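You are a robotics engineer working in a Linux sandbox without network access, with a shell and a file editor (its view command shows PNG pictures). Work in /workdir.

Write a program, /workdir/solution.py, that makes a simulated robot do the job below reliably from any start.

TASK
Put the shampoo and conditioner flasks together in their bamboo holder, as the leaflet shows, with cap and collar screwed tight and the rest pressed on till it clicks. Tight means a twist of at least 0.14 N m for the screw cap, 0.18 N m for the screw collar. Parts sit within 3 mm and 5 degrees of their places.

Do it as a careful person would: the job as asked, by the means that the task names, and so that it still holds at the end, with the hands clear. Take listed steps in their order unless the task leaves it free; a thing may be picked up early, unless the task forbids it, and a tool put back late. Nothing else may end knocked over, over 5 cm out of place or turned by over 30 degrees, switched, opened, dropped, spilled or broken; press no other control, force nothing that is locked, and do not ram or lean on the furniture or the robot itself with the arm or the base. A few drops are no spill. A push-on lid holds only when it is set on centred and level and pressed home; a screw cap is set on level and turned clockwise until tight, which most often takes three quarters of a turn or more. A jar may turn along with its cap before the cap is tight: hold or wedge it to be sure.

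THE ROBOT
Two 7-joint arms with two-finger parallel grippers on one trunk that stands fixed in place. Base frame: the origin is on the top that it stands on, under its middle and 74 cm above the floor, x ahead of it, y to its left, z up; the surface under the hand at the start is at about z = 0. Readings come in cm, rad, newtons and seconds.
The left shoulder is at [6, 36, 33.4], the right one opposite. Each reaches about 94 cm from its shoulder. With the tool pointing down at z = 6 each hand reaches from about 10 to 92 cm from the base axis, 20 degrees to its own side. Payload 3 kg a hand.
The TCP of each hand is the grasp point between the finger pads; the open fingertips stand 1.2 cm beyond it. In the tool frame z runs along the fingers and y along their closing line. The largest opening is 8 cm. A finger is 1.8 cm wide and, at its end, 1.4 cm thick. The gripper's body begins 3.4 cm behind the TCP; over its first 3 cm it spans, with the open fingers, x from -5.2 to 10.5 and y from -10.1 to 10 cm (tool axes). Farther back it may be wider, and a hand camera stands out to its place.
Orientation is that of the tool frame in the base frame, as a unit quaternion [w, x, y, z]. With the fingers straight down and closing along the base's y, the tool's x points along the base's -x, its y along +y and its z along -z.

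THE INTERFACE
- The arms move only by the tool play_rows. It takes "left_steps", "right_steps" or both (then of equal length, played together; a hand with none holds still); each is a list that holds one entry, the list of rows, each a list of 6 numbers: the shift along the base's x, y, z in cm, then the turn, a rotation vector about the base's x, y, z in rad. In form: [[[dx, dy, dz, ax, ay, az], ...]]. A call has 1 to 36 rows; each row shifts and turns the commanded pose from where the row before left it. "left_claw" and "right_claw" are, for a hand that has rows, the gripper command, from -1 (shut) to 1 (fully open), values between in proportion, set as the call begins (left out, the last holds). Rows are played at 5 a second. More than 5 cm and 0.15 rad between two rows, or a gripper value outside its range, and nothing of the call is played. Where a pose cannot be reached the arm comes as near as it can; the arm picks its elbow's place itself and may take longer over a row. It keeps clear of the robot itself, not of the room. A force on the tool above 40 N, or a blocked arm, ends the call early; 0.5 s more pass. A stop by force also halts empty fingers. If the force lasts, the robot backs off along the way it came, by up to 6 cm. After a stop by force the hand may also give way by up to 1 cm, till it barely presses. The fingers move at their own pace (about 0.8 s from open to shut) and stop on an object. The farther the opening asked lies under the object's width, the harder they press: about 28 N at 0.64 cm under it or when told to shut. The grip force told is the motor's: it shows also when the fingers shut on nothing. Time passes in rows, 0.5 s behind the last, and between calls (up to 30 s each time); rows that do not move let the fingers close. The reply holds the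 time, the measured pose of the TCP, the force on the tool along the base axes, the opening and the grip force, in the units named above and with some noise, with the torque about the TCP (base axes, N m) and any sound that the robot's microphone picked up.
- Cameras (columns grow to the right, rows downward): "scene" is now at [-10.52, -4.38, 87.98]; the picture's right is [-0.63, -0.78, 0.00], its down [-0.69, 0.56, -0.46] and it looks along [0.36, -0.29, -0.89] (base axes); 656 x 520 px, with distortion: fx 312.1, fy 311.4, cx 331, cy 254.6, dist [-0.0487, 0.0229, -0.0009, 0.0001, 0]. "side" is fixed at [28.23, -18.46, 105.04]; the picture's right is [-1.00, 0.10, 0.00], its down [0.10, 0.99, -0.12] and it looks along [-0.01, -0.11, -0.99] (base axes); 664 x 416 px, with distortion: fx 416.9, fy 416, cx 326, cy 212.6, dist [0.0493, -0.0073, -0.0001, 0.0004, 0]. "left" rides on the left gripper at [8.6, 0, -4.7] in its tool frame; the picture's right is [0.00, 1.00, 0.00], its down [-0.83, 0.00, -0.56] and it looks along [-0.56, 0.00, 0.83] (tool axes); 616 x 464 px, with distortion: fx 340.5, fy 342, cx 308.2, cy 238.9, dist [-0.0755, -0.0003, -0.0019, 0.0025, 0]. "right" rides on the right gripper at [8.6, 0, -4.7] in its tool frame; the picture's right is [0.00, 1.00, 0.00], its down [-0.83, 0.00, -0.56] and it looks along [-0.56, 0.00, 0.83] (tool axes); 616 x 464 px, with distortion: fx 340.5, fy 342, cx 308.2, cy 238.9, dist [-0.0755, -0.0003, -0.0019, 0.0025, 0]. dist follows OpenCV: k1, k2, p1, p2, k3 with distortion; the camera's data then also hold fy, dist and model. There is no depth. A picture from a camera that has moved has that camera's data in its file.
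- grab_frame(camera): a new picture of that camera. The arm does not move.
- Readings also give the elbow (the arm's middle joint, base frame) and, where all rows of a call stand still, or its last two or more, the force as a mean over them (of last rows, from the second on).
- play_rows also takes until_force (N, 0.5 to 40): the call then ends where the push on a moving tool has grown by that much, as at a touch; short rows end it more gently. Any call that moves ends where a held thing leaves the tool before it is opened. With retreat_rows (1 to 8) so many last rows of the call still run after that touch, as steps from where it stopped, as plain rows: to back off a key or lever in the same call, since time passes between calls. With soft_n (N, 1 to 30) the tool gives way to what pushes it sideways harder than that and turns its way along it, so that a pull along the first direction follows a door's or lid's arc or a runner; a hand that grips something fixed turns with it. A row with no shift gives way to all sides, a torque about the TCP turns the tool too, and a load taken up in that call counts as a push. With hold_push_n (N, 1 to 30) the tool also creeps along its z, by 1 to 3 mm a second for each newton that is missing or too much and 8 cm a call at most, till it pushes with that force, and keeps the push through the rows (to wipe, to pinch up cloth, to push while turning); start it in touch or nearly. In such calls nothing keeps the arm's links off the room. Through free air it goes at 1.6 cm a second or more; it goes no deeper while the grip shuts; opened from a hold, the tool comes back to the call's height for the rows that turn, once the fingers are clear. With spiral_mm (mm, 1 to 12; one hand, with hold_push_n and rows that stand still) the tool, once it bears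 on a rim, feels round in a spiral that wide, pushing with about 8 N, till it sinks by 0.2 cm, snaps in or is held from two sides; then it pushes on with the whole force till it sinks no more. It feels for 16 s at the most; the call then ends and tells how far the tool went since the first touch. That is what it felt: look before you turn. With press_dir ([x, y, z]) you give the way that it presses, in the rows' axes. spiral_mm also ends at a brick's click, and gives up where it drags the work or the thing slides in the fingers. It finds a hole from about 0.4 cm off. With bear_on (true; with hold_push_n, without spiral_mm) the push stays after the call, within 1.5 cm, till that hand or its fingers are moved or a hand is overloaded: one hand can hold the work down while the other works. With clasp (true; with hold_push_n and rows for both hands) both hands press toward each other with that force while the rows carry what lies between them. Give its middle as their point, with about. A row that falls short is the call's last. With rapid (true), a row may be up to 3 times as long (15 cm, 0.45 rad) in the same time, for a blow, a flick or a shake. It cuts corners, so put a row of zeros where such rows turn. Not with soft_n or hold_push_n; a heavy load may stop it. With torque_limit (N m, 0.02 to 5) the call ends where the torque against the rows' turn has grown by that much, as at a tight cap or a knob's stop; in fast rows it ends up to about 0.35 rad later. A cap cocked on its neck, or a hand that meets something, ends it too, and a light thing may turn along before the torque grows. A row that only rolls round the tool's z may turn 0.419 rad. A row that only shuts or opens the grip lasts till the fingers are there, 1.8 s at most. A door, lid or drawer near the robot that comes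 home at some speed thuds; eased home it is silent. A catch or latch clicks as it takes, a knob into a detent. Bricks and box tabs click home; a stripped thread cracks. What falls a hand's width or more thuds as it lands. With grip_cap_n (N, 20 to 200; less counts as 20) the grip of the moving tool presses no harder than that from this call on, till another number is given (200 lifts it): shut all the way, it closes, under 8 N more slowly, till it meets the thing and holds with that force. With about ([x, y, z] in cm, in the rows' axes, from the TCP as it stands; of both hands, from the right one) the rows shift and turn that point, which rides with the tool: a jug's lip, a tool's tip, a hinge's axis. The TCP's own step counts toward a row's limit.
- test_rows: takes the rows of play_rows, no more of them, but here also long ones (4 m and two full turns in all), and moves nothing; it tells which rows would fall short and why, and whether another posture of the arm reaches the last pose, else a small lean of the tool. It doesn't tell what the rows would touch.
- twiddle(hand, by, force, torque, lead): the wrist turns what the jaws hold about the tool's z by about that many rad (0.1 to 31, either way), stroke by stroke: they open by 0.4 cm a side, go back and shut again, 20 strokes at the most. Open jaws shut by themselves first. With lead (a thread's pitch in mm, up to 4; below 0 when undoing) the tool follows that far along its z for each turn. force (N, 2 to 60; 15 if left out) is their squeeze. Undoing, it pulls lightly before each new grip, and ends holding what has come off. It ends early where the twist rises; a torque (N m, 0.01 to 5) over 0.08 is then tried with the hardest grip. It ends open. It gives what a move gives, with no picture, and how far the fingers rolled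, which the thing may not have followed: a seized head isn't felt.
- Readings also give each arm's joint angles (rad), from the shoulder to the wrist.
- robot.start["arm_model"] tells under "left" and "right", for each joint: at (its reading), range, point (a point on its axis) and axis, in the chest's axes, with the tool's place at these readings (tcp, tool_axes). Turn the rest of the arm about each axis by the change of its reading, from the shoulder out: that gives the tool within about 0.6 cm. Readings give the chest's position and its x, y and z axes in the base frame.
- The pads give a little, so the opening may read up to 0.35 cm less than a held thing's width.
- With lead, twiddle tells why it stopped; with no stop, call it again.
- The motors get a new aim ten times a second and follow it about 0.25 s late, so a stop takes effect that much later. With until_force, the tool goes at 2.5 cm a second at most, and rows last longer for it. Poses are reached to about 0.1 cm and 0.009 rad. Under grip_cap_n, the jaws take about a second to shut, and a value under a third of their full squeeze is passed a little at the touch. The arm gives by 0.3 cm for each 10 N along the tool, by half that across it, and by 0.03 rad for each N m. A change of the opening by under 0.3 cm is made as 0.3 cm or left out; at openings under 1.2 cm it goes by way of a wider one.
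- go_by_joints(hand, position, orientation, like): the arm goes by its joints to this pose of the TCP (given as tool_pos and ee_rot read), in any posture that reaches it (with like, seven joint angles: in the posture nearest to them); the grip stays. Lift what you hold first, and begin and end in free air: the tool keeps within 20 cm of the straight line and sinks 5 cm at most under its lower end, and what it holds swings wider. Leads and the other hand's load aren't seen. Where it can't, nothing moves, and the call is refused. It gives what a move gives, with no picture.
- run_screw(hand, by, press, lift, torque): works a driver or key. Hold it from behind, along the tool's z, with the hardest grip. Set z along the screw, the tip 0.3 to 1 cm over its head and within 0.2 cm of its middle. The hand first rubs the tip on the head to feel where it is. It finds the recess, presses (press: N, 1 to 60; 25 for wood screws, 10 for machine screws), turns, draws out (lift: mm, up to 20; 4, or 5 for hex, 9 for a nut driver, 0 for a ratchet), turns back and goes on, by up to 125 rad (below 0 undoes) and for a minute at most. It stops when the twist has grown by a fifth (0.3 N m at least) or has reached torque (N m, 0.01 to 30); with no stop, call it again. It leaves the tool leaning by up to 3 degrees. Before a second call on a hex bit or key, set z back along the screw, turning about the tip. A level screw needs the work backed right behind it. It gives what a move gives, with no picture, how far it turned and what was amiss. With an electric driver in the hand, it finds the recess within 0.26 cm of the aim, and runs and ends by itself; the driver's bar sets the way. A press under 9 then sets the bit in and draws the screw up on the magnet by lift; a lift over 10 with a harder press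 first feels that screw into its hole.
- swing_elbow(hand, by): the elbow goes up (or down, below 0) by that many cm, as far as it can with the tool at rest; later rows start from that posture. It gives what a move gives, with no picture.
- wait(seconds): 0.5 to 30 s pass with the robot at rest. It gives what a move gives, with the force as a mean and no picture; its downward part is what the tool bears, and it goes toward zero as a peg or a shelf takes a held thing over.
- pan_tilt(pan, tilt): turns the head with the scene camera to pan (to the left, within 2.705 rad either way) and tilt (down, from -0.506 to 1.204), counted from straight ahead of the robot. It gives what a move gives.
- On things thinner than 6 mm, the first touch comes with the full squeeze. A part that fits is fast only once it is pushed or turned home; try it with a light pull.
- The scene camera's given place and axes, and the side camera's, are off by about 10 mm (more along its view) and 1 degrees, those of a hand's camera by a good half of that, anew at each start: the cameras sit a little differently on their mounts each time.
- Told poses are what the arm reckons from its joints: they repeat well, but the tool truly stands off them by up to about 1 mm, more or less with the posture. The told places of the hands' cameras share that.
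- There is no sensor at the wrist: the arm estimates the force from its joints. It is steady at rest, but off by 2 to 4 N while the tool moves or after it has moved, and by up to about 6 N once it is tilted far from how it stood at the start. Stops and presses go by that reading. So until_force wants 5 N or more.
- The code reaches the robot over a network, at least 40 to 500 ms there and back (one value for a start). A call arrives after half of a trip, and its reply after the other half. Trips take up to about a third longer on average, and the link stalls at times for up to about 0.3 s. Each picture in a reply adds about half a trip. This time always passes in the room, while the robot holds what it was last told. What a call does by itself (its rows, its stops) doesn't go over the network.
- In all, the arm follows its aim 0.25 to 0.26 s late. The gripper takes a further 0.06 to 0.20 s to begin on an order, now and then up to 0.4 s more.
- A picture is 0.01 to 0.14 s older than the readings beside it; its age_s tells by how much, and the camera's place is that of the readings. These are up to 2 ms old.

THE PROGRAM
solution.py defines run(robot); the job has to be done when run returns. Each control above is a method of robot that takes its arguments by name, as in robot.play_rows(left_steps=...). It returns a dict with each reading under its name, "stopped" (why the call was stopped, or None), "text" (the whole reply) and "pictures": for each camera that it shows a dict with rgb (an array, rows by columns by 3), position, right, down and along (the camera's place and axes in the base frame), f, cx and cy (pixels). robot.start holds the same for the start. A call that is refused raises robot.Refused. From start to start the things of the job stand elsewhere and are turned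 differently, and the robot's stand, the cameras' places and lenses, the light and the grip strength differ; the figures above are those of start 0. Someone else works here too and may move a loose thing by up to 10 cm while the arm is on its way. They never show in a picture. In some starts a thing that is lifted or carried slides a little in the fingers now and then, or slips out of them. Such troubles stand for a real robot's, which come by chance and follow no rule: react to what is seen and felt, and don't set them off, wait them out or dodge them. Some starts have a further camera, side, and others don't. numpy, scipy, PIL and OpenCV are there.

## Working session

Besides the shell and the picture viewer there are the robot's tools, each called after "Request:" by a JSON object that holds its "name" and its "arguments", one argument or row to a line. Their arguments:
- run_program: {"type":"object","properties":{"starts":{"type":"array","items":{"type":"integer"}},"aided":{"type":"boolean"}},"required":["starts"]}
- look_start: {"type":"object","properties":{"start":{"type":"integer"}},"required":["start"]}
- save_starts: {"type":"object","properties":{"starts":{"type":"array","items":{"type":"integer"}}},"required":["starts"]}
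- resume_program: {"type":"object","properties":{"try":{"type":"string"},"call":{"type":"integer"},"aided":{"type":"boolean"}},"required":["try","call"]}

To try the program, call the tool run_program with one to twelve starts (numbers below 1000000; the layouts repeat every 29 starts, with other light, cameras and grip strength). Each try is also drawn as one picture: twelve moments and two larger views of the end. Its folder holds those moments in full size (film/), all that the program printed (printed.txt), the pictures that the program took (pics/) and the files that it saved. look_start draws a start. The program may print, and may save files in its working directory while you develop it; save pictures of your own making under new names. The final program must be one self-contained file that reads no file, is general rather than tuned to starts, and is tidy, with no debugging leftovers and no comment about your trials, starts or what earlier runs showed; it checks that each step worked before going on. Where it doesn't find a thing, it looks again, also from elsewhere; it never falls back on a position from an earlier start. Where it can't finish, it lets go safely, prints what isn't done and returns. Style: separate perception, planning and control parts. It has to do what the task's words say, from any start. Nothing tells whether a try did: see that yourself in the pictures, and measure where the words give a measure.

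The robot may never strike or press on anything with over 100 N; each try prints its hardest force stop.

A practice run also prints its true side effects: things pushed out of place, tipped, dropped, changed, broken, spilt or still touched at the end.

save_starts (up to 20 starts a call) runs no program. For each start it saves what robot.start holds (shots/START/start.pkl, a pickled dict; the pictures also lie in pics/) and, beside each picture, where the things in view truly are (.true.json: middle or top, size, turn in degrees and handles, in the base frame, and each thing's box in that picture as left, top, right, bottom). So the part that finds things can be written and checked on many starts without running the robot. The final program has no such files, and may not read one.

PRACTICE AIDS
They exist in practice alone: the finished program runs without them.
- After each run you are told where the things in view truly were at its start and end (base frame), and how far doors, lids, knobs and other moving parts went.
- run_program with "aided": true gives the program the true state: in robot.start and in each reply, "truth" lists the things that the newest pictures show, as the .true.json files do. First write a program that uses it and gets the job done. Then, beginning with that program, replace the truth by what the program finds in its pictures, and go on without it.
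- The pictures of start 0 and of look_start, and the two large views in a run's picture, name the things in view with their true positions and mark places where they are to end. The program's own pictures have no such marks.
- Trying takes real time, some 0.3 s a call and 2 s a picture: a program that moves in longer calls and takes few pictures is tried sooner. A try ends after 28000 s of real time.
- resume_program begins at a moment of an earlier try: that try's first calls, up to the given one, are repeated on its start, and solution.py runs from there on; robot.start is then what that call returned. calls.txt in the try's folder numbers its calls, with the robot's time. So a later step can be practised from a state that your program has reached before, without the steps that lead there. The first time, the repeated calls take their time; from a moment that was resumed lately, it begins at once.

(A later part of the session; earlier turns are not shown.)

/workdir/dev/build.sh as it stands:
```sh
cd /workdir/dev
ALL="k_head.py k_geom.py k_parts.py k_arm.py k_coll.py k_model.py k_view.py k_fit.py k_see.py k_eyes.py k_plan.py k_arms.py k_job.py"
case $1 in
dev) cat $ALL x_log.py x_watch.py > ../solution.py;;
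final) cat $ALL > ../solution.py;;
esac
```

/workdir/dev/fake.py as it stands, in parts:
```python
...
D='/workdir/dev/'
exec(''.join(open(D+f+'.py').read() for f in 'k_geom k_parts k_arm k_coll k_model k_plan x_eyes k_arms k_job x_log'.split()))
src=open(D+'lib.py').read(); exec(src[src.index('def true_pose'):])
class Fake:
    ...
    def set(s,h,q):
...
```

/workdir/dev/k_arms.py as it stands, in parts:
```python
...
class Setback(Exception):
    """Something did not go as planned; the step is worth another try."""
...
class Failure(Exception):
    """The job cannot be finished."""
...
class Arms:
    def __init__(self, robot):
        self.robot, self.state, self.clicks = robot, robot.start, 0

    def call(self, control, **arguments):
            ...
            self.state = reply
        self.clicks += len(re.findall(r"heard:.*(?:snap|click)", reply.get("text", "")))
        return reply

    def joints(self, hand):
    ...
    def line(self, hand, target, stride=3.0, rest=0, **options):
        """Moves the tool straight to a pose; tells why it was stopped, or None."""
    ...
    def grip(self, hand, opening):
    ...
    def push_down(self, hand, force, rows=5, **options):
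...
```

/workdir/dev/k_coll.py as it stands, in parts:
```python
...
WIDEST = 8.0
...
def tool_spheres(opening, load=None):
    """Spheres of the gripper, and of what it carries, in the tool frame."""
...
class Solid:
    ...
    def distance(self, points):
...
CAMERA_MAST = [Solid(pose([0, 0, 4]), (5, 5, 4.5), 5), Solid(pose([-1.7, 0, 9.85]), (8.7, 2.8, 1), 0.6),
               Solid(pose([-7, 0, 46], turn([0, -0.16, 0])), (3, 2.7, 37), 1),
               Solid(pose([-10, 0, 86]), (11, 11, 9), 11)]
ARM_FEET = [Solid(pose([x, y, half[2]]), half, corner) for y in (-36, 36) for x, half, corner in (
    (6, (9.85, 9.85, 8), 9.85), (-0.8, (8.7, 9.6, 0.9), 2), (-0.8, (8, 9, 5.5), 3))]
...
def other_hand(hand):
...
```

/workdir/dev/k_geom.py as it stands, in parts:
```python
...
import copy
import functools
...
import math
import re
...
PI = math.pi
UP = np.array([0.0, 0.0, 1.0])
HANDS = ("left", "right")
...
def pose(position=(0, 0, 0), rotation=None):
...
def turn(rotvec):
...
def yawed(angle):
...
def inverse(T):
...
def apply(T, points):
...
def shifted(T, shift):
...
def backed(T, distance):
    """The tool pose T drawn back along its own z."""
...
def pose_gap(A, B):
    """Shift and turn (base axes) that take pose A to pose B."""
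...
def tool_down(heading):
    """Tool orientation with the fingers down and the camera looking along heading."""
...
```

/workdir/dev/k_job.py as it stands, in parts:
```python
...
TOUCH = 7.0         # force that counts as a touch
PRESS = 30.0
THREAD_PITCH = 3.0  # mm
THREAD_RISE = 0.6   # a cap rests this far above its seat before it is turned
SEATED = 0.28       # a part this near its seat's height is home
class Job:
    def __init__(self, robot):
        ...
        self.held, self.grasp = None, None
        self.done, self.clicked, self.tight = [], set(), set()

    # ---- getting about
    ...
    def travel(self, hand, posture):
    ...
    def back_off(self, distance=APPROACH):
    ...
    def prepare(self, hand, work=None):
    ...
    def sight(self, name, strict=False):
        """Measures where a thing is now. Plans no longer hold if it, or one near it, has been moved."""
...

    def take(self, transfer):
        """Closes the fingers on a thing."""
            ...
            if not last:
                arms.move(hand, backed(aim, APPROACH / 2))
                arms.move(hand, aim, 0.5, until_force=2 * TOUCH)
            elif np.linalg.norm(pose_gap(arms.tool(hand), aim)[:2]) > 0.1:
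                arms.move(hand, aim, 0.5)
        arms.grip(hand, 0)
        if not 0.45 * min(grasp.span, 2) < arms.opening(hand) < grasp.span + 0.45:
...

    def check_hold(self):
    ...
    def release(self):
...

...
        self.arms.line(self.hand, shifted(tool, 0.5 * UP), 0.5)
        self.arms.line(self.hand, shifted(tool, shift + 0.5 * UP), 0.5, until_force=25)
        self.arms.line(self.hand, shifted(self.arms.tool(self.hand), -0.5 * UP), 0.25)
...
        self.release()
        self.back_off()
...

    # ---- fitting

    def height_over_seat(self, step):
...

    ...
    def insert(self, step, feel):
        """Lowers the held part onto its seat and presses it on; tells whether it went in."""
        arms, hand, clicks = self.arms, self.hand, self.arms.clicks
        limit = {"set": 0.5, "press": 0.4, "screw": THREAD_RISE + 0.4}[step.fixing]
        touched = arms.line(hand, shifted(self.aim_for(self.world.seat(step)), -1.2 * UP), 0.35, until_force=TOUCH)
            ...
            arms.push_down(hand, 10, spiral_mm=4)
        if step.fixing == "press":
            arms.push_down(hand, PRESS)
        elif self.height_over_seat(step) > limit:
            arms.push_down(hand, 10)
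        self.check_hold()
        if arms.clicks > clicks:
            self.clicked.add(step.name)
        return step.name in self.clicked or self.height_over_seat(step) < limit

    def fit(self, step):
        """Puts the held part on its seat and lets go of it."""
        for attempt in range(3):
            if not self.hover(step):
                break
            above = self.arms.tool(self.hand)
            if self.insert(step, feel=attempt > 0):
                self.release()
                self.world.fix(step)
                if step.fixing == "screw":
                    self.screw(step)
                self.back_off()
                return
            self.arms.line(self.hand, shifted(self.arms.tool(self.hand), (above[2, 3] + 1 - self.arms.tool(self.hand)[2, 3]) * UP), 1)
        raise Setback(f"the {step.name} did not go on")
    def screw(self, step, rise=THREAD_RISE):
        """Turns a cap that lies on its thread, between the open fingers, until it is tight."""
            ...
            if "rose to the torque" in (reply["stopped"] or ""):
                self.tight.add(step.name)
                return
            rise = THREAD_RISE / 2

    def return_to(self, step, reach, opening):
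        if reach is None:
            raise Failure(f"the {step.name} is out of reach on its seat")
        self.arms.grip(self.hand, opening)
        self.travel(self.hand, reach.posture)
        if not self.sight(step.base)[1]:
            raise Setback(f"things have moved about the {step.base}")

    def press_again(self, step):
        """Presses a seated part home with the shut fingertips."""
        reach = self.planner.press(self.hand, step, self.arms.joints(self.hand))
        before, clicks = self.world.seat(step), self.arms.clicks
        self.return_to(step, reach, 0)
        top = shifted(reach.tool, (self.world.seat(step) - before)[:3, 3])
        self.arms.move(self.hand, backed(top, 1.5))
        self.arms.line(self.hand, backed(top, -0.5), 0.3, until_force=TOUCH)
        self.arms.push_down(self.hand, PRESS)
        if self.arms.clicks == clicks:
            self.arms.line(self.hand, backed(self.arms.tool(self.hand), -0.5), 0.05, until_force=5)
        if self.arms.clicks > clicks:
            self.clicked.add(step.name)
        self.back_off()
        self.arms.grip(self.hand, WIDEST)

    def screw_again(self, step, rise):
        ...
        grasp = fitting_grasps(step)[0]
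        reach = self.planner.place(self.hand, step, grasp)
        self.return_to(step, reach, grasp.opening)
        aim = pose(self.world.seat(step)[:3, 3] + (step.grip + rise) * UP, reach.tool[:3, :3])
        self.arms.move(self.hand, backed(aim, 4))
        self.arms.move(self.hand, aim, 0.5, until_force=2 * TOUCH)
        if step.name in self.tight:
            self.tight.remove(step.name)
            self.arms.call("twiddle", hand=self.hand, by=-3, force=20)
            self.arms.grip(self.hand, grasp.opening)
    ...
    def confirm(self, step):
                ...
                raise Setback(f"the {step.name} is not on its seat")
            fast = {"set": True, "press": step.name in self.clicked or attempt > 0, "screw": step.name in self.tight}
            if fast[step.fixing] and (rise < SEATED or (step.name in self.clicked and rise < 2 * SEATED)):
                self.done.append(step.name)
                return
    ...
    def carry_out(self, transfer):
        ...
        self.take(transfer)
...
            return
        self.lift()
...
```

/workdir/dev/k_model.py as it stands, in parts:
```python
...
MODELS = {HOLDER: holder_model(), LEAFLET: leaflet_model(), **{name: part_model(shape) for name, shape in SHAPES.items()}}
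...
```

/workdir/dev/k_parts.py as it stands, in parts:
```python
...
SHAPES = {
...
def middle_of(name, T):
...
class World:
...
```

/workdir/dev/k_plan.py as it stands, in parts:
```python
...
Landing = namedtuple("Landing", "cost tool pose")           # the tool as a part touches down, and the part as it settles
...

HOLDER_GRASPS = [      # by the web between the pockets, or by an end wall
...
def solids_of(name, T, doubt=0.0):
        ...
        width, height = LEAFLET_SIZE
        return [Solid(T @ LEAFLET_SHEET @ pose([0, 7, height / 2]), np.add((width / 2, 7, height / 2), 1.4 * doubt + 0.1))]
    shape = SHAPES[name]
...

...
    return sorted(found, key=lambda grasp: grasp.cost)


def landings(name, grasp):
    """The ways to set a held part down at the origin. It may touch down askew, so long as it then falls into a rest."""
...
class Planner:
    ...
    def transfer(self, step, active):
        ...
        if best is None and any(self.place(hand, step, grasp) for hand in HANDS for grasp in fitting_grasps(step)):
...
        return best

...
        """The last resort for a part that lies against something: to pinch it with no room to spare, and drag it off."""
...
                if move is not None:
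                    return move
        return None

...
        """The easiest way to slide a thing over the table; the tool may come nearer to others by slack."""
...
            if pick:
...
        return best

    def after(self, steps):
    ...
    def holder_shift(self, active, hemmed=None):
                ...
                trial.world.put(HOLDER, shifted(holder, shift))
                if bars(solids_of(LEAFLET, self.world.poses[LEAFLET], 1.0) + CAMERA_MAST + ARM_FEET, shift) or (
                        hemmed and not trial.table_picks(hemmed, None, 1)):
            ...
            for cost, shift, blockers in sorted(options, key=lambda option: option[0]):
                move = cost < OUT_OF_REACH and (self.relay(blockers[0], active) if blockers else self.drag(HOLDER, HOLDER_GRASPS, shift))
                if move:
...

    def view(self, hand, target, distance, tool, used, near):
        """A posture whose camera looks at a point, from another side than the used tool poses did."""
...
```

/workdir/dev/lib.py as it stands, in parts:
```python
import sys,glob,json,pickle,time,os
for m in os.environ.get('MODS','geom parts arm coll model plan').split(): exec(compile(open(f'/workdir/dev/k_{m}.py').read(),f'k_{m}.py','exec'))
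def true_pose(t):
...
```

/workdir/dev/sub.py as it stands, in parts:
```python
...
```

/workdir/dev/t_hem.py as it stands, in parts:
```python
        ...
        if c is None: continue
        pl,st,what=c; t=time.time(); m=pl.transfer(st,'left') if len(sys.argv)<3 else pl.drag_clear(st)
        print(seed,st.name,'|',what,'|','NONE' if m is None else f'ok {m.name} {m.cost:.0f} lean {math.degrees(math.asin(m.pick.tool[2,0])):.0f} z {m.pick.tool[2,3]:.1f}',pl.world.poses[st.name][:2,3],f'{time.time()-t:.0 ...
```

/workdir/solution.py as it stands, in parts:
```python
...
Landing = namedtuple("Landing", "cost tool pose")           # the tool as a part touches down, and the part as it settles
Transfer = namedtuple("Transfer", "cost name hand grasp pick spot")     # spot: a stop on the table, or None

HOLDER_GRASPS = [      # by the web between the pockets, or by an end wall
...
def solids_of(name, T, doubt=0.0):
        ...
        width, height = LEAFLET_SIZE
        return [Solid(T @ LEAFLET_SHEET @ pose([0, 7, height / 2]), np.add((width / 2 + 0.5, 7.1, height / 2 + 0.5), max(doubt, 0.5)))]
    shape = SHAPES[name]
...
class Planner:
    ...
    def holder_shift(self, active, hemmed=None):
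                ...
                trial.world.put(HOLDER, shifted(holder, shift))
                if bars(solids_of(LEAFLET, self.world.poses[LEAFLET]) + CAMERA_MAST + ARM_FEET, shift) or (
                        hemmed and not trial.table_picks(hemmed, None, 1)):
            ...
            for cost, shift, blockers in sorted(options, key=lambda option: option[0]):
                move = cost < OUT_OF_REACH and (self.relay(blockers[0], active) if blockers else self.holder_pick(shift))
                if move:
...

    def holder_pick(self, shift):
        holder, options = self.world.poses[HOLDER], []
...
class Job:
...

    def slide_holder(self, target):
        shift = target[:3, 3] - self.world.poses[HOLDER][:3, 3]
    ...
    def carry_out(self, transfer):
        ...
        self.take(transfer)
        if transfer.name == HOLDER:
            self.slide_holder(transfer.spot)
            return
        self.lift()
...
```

```bash
cd /workdir/dev; grep -n "idle" k_job.py | head; python3 - <<'E'
from sub import sub
sub('k_geom.py',("import functools\n","import functools\nimport itertools\n"))
sub('k_plan.py',
("""Transfer = namedtuple("Transfer", "cost name hand grasp pick spot")     # spot: a stop on the table, or None
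""","""Transfer = namedtuple("Transfer", "cost name hand grasp pick spot dragged", defaults=(False,))  # spot: None for the seat
"""),
("""np.add((width / 2 + 0.5, 7.1, height / 2 + 0.5), max(doubt, 0.5)))]""","""np.add((width / 2, 7, height / 2), 1.4 * doubt + 0.1))]"""),
("""def landings(name, grasp):""",'''def pinches(name, T):
    """Rough grasps from all sides, good enough to drag a part by."""
    points, spheres, found = apply(T, SHAPES[name].hull), tool_spheres(WIDEST), []
    top = points[:, 2].max()
    for heading, lean in itertools.product(np.arange(24) * PI / 12, np.radians(np.arange(-30, 61, 6))):
        R = yawed(heading) @ turn([0, lean, 0]) @ tool_down(0)
        span, height = np.ptp(points @ R[:, 1]), max(top - 1.8, 0.45 - (spheres[:, :3] @ R[2] - spheres[:, 3]).min())
        if span < WIDEST - 0.6 and height < top + 0.4:
            for aside in (0, 0.4, 0.8):
                place = middle_of(name, T) * [1, 1, 0] + yawed(heading) @ [np.sign(lean) * aside + lean / 2, 0, height]
                found += grasp_at(name, inverse(T) @ pose(place, R), span, span + abs(lean) + 3 * aside)
    return sorted(found, key=lambda grasp: grasp.cost)


def landings(name, grasp):'''),
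("""            return self.make_way(step, active)
        return best
""","""            return self.make_way(step, active) or self.drag_clear(step)
        return best

    def drag_clear(self, step):
        \"\"\"The last resort for a part that lies against something: to pinch it with no room to spare, and drag it off.\"\"\"
        name, T, close = step.name, self.world.poses[step.name], self.after(())
        close.world.doubts[LEAFLET] = 0
        solids, grasps = close.solids([name]) + CAMERA_MAST + ARM_FEET, pinches(name, T)
        shifts = np.array([distance * yawed(k * PI / 8)[:, 0] for distance in (5, 8, 11) for k in range(16)])
        ways = middle_of(name, T) + shifts[:, None] * np.linspace(0, 1, 12)[:, None]
        room = np.min([solid.distance(ways) for solid in solids], 0)
        clear = (room.min(1) > min(room[0, 0], MODELS[name].radius) - 0.1) & self.on_table(ways[:, -1])
        for slack in (0, 0.3, 0.55):
            for shift in shifts[clear][np.argsort(-room[clear, -1])][:4]:
                move = close.drag(name, grasps, shift, slack)
                if move is not None:
                    return move
        return None

    def drag(self, name, grasps, shift, slack=0.0):
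        \"\"\"The easiest way to slide a thing over the table; the tool may come nearer to others by slack.\"\"\"
        T, best = self.world.poses[name], None
        spaces = [self.space(hand, [name], T[:3, 3]) for hand in HANDS]
        for grasp, space in itertools.product(grasps, spaces):
            bound = np.inf if best is None else best.cost - grasp.cost
            pick = bound > 0 and self.reach(
                space, [T @ grasp.tool], tool_spheres(grasp.opening) - [0, 0, 0, slack],
                lambda tool: [backed(tool, APPROACH), shifted(tool, shift), backed(shifted(tool, shift), APPROACH)], bound=bound)
            if pick:
                best = Transfer(pick.cost + grasp.cost, name, space.hand, grasp, pick, shifted(T, shift), True)
        return best
"""),
("""(self.relay(blockers[0], active) if blockers else self.holder_pick(shift))""","""(self.relay(blockers[0], active) if blockers else self.drag(HOLDER, HOLDER_GRASPS, shift))"""),
("""bars(solids_of(LEAFLET, self.world.poses[LEAFLET]) + CAMERA_MAST""","""bars(solids_of(LEAFLET, self.world.poses[LEAFLET], 1.0) + CAMERA_MAST"""))
s=open('k_plan.py').read(); a=s.index('    def holder_pick'); b=s.index('    def view(self'); open('k_plan.py','w').write(s[:a]+s[b:])
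s=open('k_job.py').read(); a=s.index('    def slide_holder'); b=s.index('    # ---- fitting')
s=s[:a]+'''    def drag(self, target):
        """Slides the held thing to a pose, barely off the table."""
        name, tool = self.held, self.arms.tool(self.hand)
        shift = (target - self.world.poses[name])[:3, 3] * [1, 1, 0]
        self.arms.line(self.hand, shifted(tool, 0.5 * UP), 0.5)
        self.arms.line(self.hand, shifted(tool, shift + 0.5 * UP), 0.5, until_force=25)
        self.arms.line(self.hand, shifted(self.arms.tool(self.hand), -0.5 * UP), 0.25)
        self.world.put(name, shifted(self.world.poses[name], (self.arms.tool(self.hand) - tool)[:3, 3] * [1, 1, 0]))
        self.release()
        self.back_off()
        self.sight(name, strict=name != HOLDER)

'''+s[b:]
open('k_job.py','w').write(s)
sub('k_job.py',("""        if transfer.name == HOLDER:
            self.slide_holder(transfer.spot)
""","""        if transfer.dragged:
            self.drag(transfer.spot)
"""))
sub('lib.py',("'geom parts arm coll plan'","'geom parts arm coll model plan'"))
sub('fake.py',("k_coll k_plan","k_coll k_model k_plan"))
E
cat /tmp/h0.txt /tmp/h1.txt | grep NONE | awk '{printf "%s,",$1}' > /tmp/none.txt; cat /tmp/none.txt
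sed -i "s/m=pl.transfer(st,'left')/m=pl.transfer(st,'left') if len(sys.argv)<3 else pl.drag_clear(st)/; s/f'ok {m.name} {m.cost:.0f}'/f'ok {m.name} {m.cost:.0f} lean {math.degrees(math.asin(m.pick.tool[2,0])):.0f} z {m.pick.tool[2,3]:.1f}'/" t_hem.py
export OMP_NUM_THREADS=1; L="[$(cat /tmp/none.txt)]"; time (timeout 550 python3 t_hem.py "$L[::2]" d > /tmp/h2.txt 2>&1 & timeout 550 python3 t_hem.py "$L[1::2]" d > /tmp/h3.txt 2>&1; wait); cat /tmp/h2.txt /tmp/h3.txt | sort -t'|' -k2,3
```

```text
54:        idle = other_hand(hand)
55:        posture = self.planner.parked(idle, work)
56:        if idle not in self.parked or (posture is not self.planner.parked(idle) and (posture != self.parked[idle]).any()):
57:            self.park(idle, posture)
97:        used, seen, checked, idle = [], [], [], 0
116:            idle = 0 if missing != self.world.missing(self.held) or set(unsure) - self.world.unsure else idle + 1
117:            if idle % 3 == 2 and not self.held:
0,4,22,30,36,46,74,80,88,94,102,108,122,130,134,136,152,164,166,190,202,218,220,224,240,246,3,25,35,57,65,73,107,111,113,117,121,125,131,135,145,167,175,187,189,193,215,227,233,145 screw cap | flask holder | NONE [ 18.9 -19.6] 21s
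117 neck plug | flask holder | NONE [ 22.6 -29.8] 17s
190 inner vial | flask holder | NONE [ 22.6 -33.1] 20s
246 nozzle insert | flask holder | NONE [ 27.2 -22.3] 19s
164 screw cap | flask holder | NONE [ 35.1 -15.3] 22s
167 nozzle insert | flask holder | NONE [30.2 19.2] 18s
113 inner vial | flask holder | ok inner vial 10 lean -24 z 1.7 [ 37.8 -11. ] 7s
121 inner vial | flask holder | ok inner vial 12 lean -12 z 1.7 [ 27.3 -25.4] 3s
189 inner vial | flask holder | ok inner vial 7 lean -18 z 1.7 [ 35.4 -14.2] 3s
107 neck plug | flask holder | ok neck plug 10 lean -12 z 1.7 [39.3 34.4] 2s
74 neck plug | flask holder | ok neck plug 10 lean -18 z 1.7 [ 26.4 -22.9] 9s
94 neck plug | flask holder | ok neck plug 5 lean -18 z 1.7 [ 36. -23.] 2s
193 nozzle insert | flask holder | ok nozzle insert 10 lean -12 z 1.7 [ 34.3 -30.3] 3s
220 nozzle insert | flask holder | ok nozzle insert 11 lean -18 z 1.7 [ 36.3 -31. ] 2s
175 nozzle insert | flask holder | ok nozzle insert 4 lean -24 z 1.7 [ 36.6 -20.3] 3s
152 nozzle insert | flask holder | ok nozzle insert 5 lean -30 z 2.1 [ 37.3 -40.9] 1s
4 nozzle insert | flask holder | ok nozzle insert 6 lean -24 z 1.7 [36.  27.6] 2s
111 screw cap | flask holder | ok screw cap 13 lean -12 z 1.7 [ 25.9 -18.7] 2s
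131 screw cap | flask holder | ok screw cap 4 lean -18 z 1.7 [21.9 -2.3] 1s
88 screw cap | flask holder | ok screw cap 6 lean -6 z 1.7 [ 23.8 -23.4] 10s
136 screw collar | flask holder | ok screw collar 4 lean -18 z 1.9 [36.   9.2] 1s
0 screw collar | flask holder | ok screw collar 5 lean -30 z 2.1 [ 38.2 -30.8] 1s
215 screw collar | flask holder | ok screw collar 6 lean 54 z 2.2 [ 32.  -24.2] 2s
224 screw collar | flask holder | ok screw collar 8 lean -12 z 1.9 [35.2 33.5] 2s
166 screw collar | flask holder | ok screw collar 8 lean 60 z 2.9 [37.3 36.5] 3s
125 screw cap | foot | NONE [ 14.5 -28.3] 17s
22 nozzle insert | foot | NONE [ 6.6 24.6] 15s
65 neck plug | foot | ok neck plug 7 lean -30 z 2.1 [ 16.9 -32. ] 12s
130 nozzle insert | foot | ok nozzle insert 7 lean -30 z 2.1 [ 11.9 -27. ] 7s
73 screw collar | foot | ok screw collar 6 lean 60 z 2.9 [ 17.6 -34.1] 1s
80 screw collar | foot | ok screw collar 7 lean -30 z 2.1 [ 5.4 24. ] 3s
122 screw collar | foot | ok screw collar 8 lean -30 z 2.1 [ 18.  -38.6] 13s
36 inner vial | leaflet | ok inner vial 8 lean -12 z 1.7 [ 57.7 -13.8] 1s
35 neck plug | leaflet | ok neck plug 5 lean 36 z 1.7 [40.9  1.5] 1s
57 neck plug | leaflet | ok neck plug 6 lean -12 z 1.7 [43.4 -3.7] 14s
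202 neck plug | leaflet | ok neck plug 7 lean -6 z 1.7 [44.5 -4.7] 15s
134 nozzle insert | leaflet | ok nozzle insert 5 lean -12 z 1.7 [51.7 10.7] 5s
102 screw cap | leaflet | ok screw cap 5 lean -12 z 1.7 [32.9  7.3] 1s
135 screw cap | leaflet | ok screw cap 6 lean -12 z 1.7 [43.  -2.1] 6s
218 screw cap | leaflet | ok screw cap 7 lean -6 z 1.7 [35.4  5.4] 7s
187 screw cap | leaflet | ok screw cap 8 lean -6 z 1.7 [39.6  0.2] 2s
3 screw collar | leaflet | ok screw collar 6 lean -18 z 1.9 [59.1 24.7] 1s
30 neck plug | mast | NONE [ 4.2 -4.2] 16s
227 screw cap | mast | NONE [ 5.  -4.3] 16s
233 neck plug | mast | ok neck plug 8 lean -30 z 2.1 [ 2.9 -5.7] 15s
46 screw cap | mast | ok screw cap 7 lean 60 z 2.9 [6.5 0.7] 2s
25 screw cap | mast | ok screw cap 8 lean 54 z 2.2 [5.8 2.2] 9s
240 screw collar | mast | ok screw collar 8 lean 60 z 2.9 [ 6.9 -0.1] 5s
108 neck plug | screw collar | ok neck plug 11 lean 6 z 1.7 [31.9 36.4] 2s
real	4m26.431s
user	7m42.478s
sys	0m0.627s
```

```bash
cd /workdir; grep -l "pop" runs/*/printed.txt; for f in $(grep -l "pop" runs/01[3-6]*/printed.txt); do echo == $f; grep -n -B7 -A9 "pop" $f | cut -c1-170 | head -40; done
```

```text
runs/015_start67/printed.txt
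== runs/015_start67/printed.txt
20-   on seat conditioner flask [0.07 0.05 0.05] 0 -42.0 [1.3, 16.4]
21-#64 t=104.3 carry_out neck plug left cost 1.5 lean 0 at [ 33.3 -35.1   2.2] spot None
22-  #71 play_rows left {'until_force': 14.0} t=116.1 p=[33.28, -35.1, 2.13] F=[0.9, -1.3, 0.6] o=3.8  
23-#75 t=119.3 fit neck plug
24-   in hand neck plug [-0.1   0.02  0.03] 1 0
25-  #93 play_rows left {'until_force': 7.0} t=158.2 p=[40.69, -28.11, 17.75] F=[0.9, -0.5, 1.7] o=2.22 stopped in row 9 TOUCH 
26-  #94 play_rows left {'hold_push_n': 30.0} t=159.7 p=[40.72, -28.34, 17.65] F=[-2.0, 4.9, 29.6] o=2.22  ['heard: snap']
27:  #95 play_rows left {} t=161.8 p=[40.75, -28.29, 17.78] F=[2.1, 0.0, 0.5] o=3.82  ['heard: pop']
28-#96 t=163.1 confirm neck plug
29-   on seat neck plug [0.1 0.  0.1] 0 -178.0 [15.6, 17.3]
30-#97 t=163.1 carry_out inner vial left cost 2.5 lean 15 at [ 57.5 -26.4   2.9] spot [28. -2.  0.]
31-  #103 play_rows left {'until_force': 14.0} t=173.3 p=[57.5, -26.46, 2.92] F=[1.8, 1.5, 1.3] o=4.52  
32-#107 t=176.6 put_down 
33-   in hand inner vial [-0.02  0.05 -0.04] 0 0
34-  #116 play_rows left {'until_force': 6.0} t=191.8 p=[28.46, -1.96, 2.86] F=[2.2, 0.5, 0.4] o=2.58 stopped in row 7 TOUCH 
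35-#119 t=193.9 carry_out inner vial left cost 0.3 lean 0 at [28.  -2.   5.2] spot None
36-  #124 play_rows left {'until_force': 14.0} t=201.0 p=[28.0, -2.02, 5.1] F=[0.5, -0.5, 0.0] o=4.6  
```

```bash
cd /workdir/dev; grep -h -o "heard: [^']*" ../runs/*/printed.txt | sort | uniq -c; python3 - <<'E'
from sub import sub
sub('k_arms.py',
("""        self.robot, self.state, self.clicks = robot, robot.start, 0
""","""        self.robot, self.state = robot, robot.start
        self.latched = False    # whether the last sound was that of a part clicking home, not of one coming off
"""),
("""        self.clicks += len(re.findall(r"heard:.*(?:snap|click)", reply.get("text", "")))
""","""        for sound in re.findall("snap|click|pop", " ".join(re.findall("heard:.*", reply.get("text", "")))):
            self.latched = sound != "pop"
"""))
sub('k_job.py',
("""        arms, hand, clicks = self.arms, self.hand, self.arms.clicks
""","""        arms, hand, arms.latched = self.arms, self.hand, False
""".replace("arms, hand, arms.latched = self.arms, self.hand, False","arms, hand, self.arms.latched = self.arms, self.hand, False")),
("""        if step.fixing == "press":
            arms.push_down(hand, PRESS)
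        elif self.height_over_seat(step) > limit:
            arms.push_down(hand, 10)
        self.check_hold()
        if arms.clicks > clicks:
            self.clicked.add(step.name)
        return step.name in self.clicked or self.height_over_seat(step) < limit
""","""        if step.fixing == "press":
            self.press_home()
        elif self.height_over_seat(step) > limit:
            arms.push_down(hand, 10)
        self.check_hold()
        return arms.latched or self.height_over_seat(step) < limit

    def press_home(self):
        for force in PRESSES:
            if not self.arms.latched:
                self.arms.push_down(self.hand, force)

    def leave(self, step):
        \"\"\"Draws the hand back from a seated part, and notes whether that has clicked and stayed home.\"\"\"
        self.back_off()
        if self.arms.latched:
            self.fast.add(step.name)
"""),
("""                    self.screw(step)
                self.back_off()
                return
""","""                    self.screw(step)
                self.leave(step)
                return
"""),
("PRESS = 30.0\n","PRESSES = (16.0, 30.0)\n"),
("""        self.done, self.clicked, self.tight = [], set(), set()
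""","""        self.done, self.fast = [], set()    # fast: parts that have clicked, or have been turned tight
"""),
("""                self.tight.add(step.name)
""","""                self.fast.add(step.name)
"""),
("""        if step.name in self.tight:
            self.tight.remove(step.name)
""","""        if step.name in self.fast:
            self.fast.remove(step.name)
"""),
("""                self.release()
                self.world.fix(step)
""","""                self.release()
                self.world.fix(step)
                self.fast.discard(step.name)
"""),
("""            fast = {"set": True, "press": step.name in self.clicked or attempt > 0, "screw": step.name in self.tight}
            if fast[step.fixing] and (rise < SEATED or (step.name in self.clicked and rise < 2 * SEATED)):
""","""            fast, pressed = step.name in self.fast, step.fixing == "press"
            if (fast or step.fixing == "set" or (pressed and attempt > 0)) and rise < SEATED * (2 if fast and pressed else 1):
"""),
("""    def return_to(self, step, reach, opening):
        if reach is None:
            raise Failure(f"the {step.name} is out of reach on its seat")
        self.arms.grip(self.hand, opening)
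        self.travel(self.hand, reach.posture)
        if not self.sight(step.base)[1]:
            raise Setback(f"things have moved about the {step.base}")
""","""    def return_to(self, step, plan, opening):
        \"\"\"Brings a hand back over a seated part; gives the tool pose at the part. plan(hand) gives a reach or None.\"\"\"
        hand = next((hand for hand in (self.hand, other_hand(self.hand)) if plan(hand)), None)
        if hand is None:
            raise Failure(f"the {step.name} is out of reach on its seat")
        self.prepare(hand, self.world.seat(step)[:3, 3])
        reach, before = plan(hand), self.world.seat(step)
        self.arms.grip(hand, opening)
        if reach is not None:
            self.travel(hand, reach.posture)
        if reach is None or not self.sight(step.base)[1]:
            raise Setback(f"things have moved about the {step.base}")
        return shifted(reach.tool, (self.world.seat(step) - before)[:3, 3])
"""),
("""        reach = self.planner.press(self.hand, step, self.arms.joints(self.hand))
        before, clicks = self.world.seat(step), self.arms.clicks
        self.return_to(step, reach, 0)
        top = shifted(reach.tool, (self.world.seat(step) - before)[:3, 3])
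        self.arms.move(self.hand, backed(top, 1.5))
        self.arms.line(self.hand, backed(top, -0.5), 0.3, until_force=TOUCH)
        self.arms.push_down(self.hand, PRESS)
        if self.arms.clicks == clicks:
            self.arms.line(self.hand, backed(self.arms.tool(self.hand), -0.5), 0.05, until_force=5)
        if self.arms.clicks > clicks:
            self.clicked.add(step.name)
        self.back_off()
""","""        top = self.return_to(step, lambda hand: self.planner.press(hand, step, self.arms.joints(hand)), 0)
        self.arms.move(self.hand, backed(top, 2))
        self.arms.latched = False
        self.arms.line(self.hand, backed(top, -0.5), 0.3, until_force=TOUCH)
        self.press_home()
        if not self.arms.latched:
            self.arms.line(self.hand, backed(self.arms.tool(self.hand), -0.5), 0.05, until_force=5)
        self.leave(step)
"""),
("""        reach = self.planner.place(self.hand, step, grasp)
        self.return_to(step, reach, grasp.opening)
        aim = pose(self.world.seat(step)[:3, 3] + (step.grip + rise) * UP, reach.tool[:3, :3])
""","""        aim = shifted(self.return_to(step, lambda hand: self.planner.place(hand, step, grasp), grasp.opening), rise * UP)
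"""),
("""                arms.move(hand, backed(aim, APPROACH / 2))
                arms.move(hand, aim, 0.5, until_force=2 * TOUCH)
            elif np.linalg.norm(pose_gap(arms.tool(hand), aim)[:2]) > 0.1:
                arms.move(hand, aim, 0.5)
""","""                arms.move(hand, backed(aim, APPROACH / 2))
                self.close_in(aim)
            elif np.linalg.norm(pose_gap(arms.tool(hand), aim)[:2]) > 0.1:
                self.close_in(aim)
"""),
("""    def take(self, transfer):""","""    def close_in(self, aim):
        \"\"\"Moves the open fingers slowly round a thing; draws back if they meet something on the way.\"\"\"
        try:
            self.arms.move(self.hand, aim, 0.5, until_force=2 * TOUCH)
        except Blocked:
            self.back_off()
            raise

    def take(self, transfer):"""),
("""        self.arms.move(self.hand, aim, 0.5, until_force=2 * TOUCH)
        if step.name in self.fast""","""        self.close_in(aim)
        if step.name in self.fast"""))
E
grep -n "clicks\|clicked\|tight" k_job.py k_arms.py; bash build.sh dev; cd ..; OMP_NUM_THREADS=1 python3 dev/fake.py 3 11 2>&1 | grep -v -E "^   |^  #|^#"
```

```text
      1 heard: pop
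     40 heard: snap
      6 heard: thud
k_job.py:24:        self.done, self.fast = [], set()    # fast: parts that have clicked, or have been turned tight
k_job.py:317:        """Draws the hand back from a seated part, and notes whether that has clicked and stayed home."""
k_job.py:340:        """Turns a cap that lies on its thread, between the open fingers, until it is tight."""
===== 3
FELL 0->90
Both flasks are put together in their holder.
cpu 36 robot time 675.7 views 0 calls 372
===== 11
FELL 0->90
FELL 5->0
FELL 6->0
Both flasks are put together in their holder.
cpu 65 robot time 758.8 views 0 calls 415
```

```bash
cd /workdir; ls dev; wc -l dev/k_*.py solution.py; ls runs | tail -8
```

```text
ba.py
build.sh
d2.py
d3.py
data.py
diag.py
draw.py
explore2.py
explore_base.py
fake.py
fakeall.sh
feas.py
feas.sh
k_arm.py
k_arms.py
k_coll.py
k_eyes.py
k_fit.py
k_geom.py
k_head.py
k_job.py
k_model.py
k_parts.py
k_plan.py
k_see.py
k_view.py
kin0.py
lib.py
mast.py
mont.py
p_col.py
probe_an.py
probe_an2.py
probe_an3.py
rect.py
sub.py
t_ask.py
t_cal.py
t_cal2.py
t_col.py
t_crop.py
t_det.py
t_det2.py
t_hem.py
t_pad.py
t_replay.py
t_shape.py
t_sup.py
train.py
vis.py
why.py
x_eyes.py
x_geo.py
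x_log.py
x_phys.py
x_phys2.py
x_phys3.py
x_probe.py
x_rig.py
x_watch.py
   110 dev/k_arm.py
   122 dev/k_arms.py
   237 dev/k_coll.py
   173 dev/k_eyes.py
   130 dev/k_fit.py
    85 dev/k_geom.py
     8 dev/k_head.py
   481 dev/k_job.py
   145 dev/k_model.py
   190 dev/k_parts.py
   500 dev/k_plan.py
   139 dev/k_see.py
   214 dev/k_view.py
  2629 solution.py
  5163 total
015_start1
015_start11
015_start15
015_start22
015_start35
015_start67
016_start11
016_start35
```

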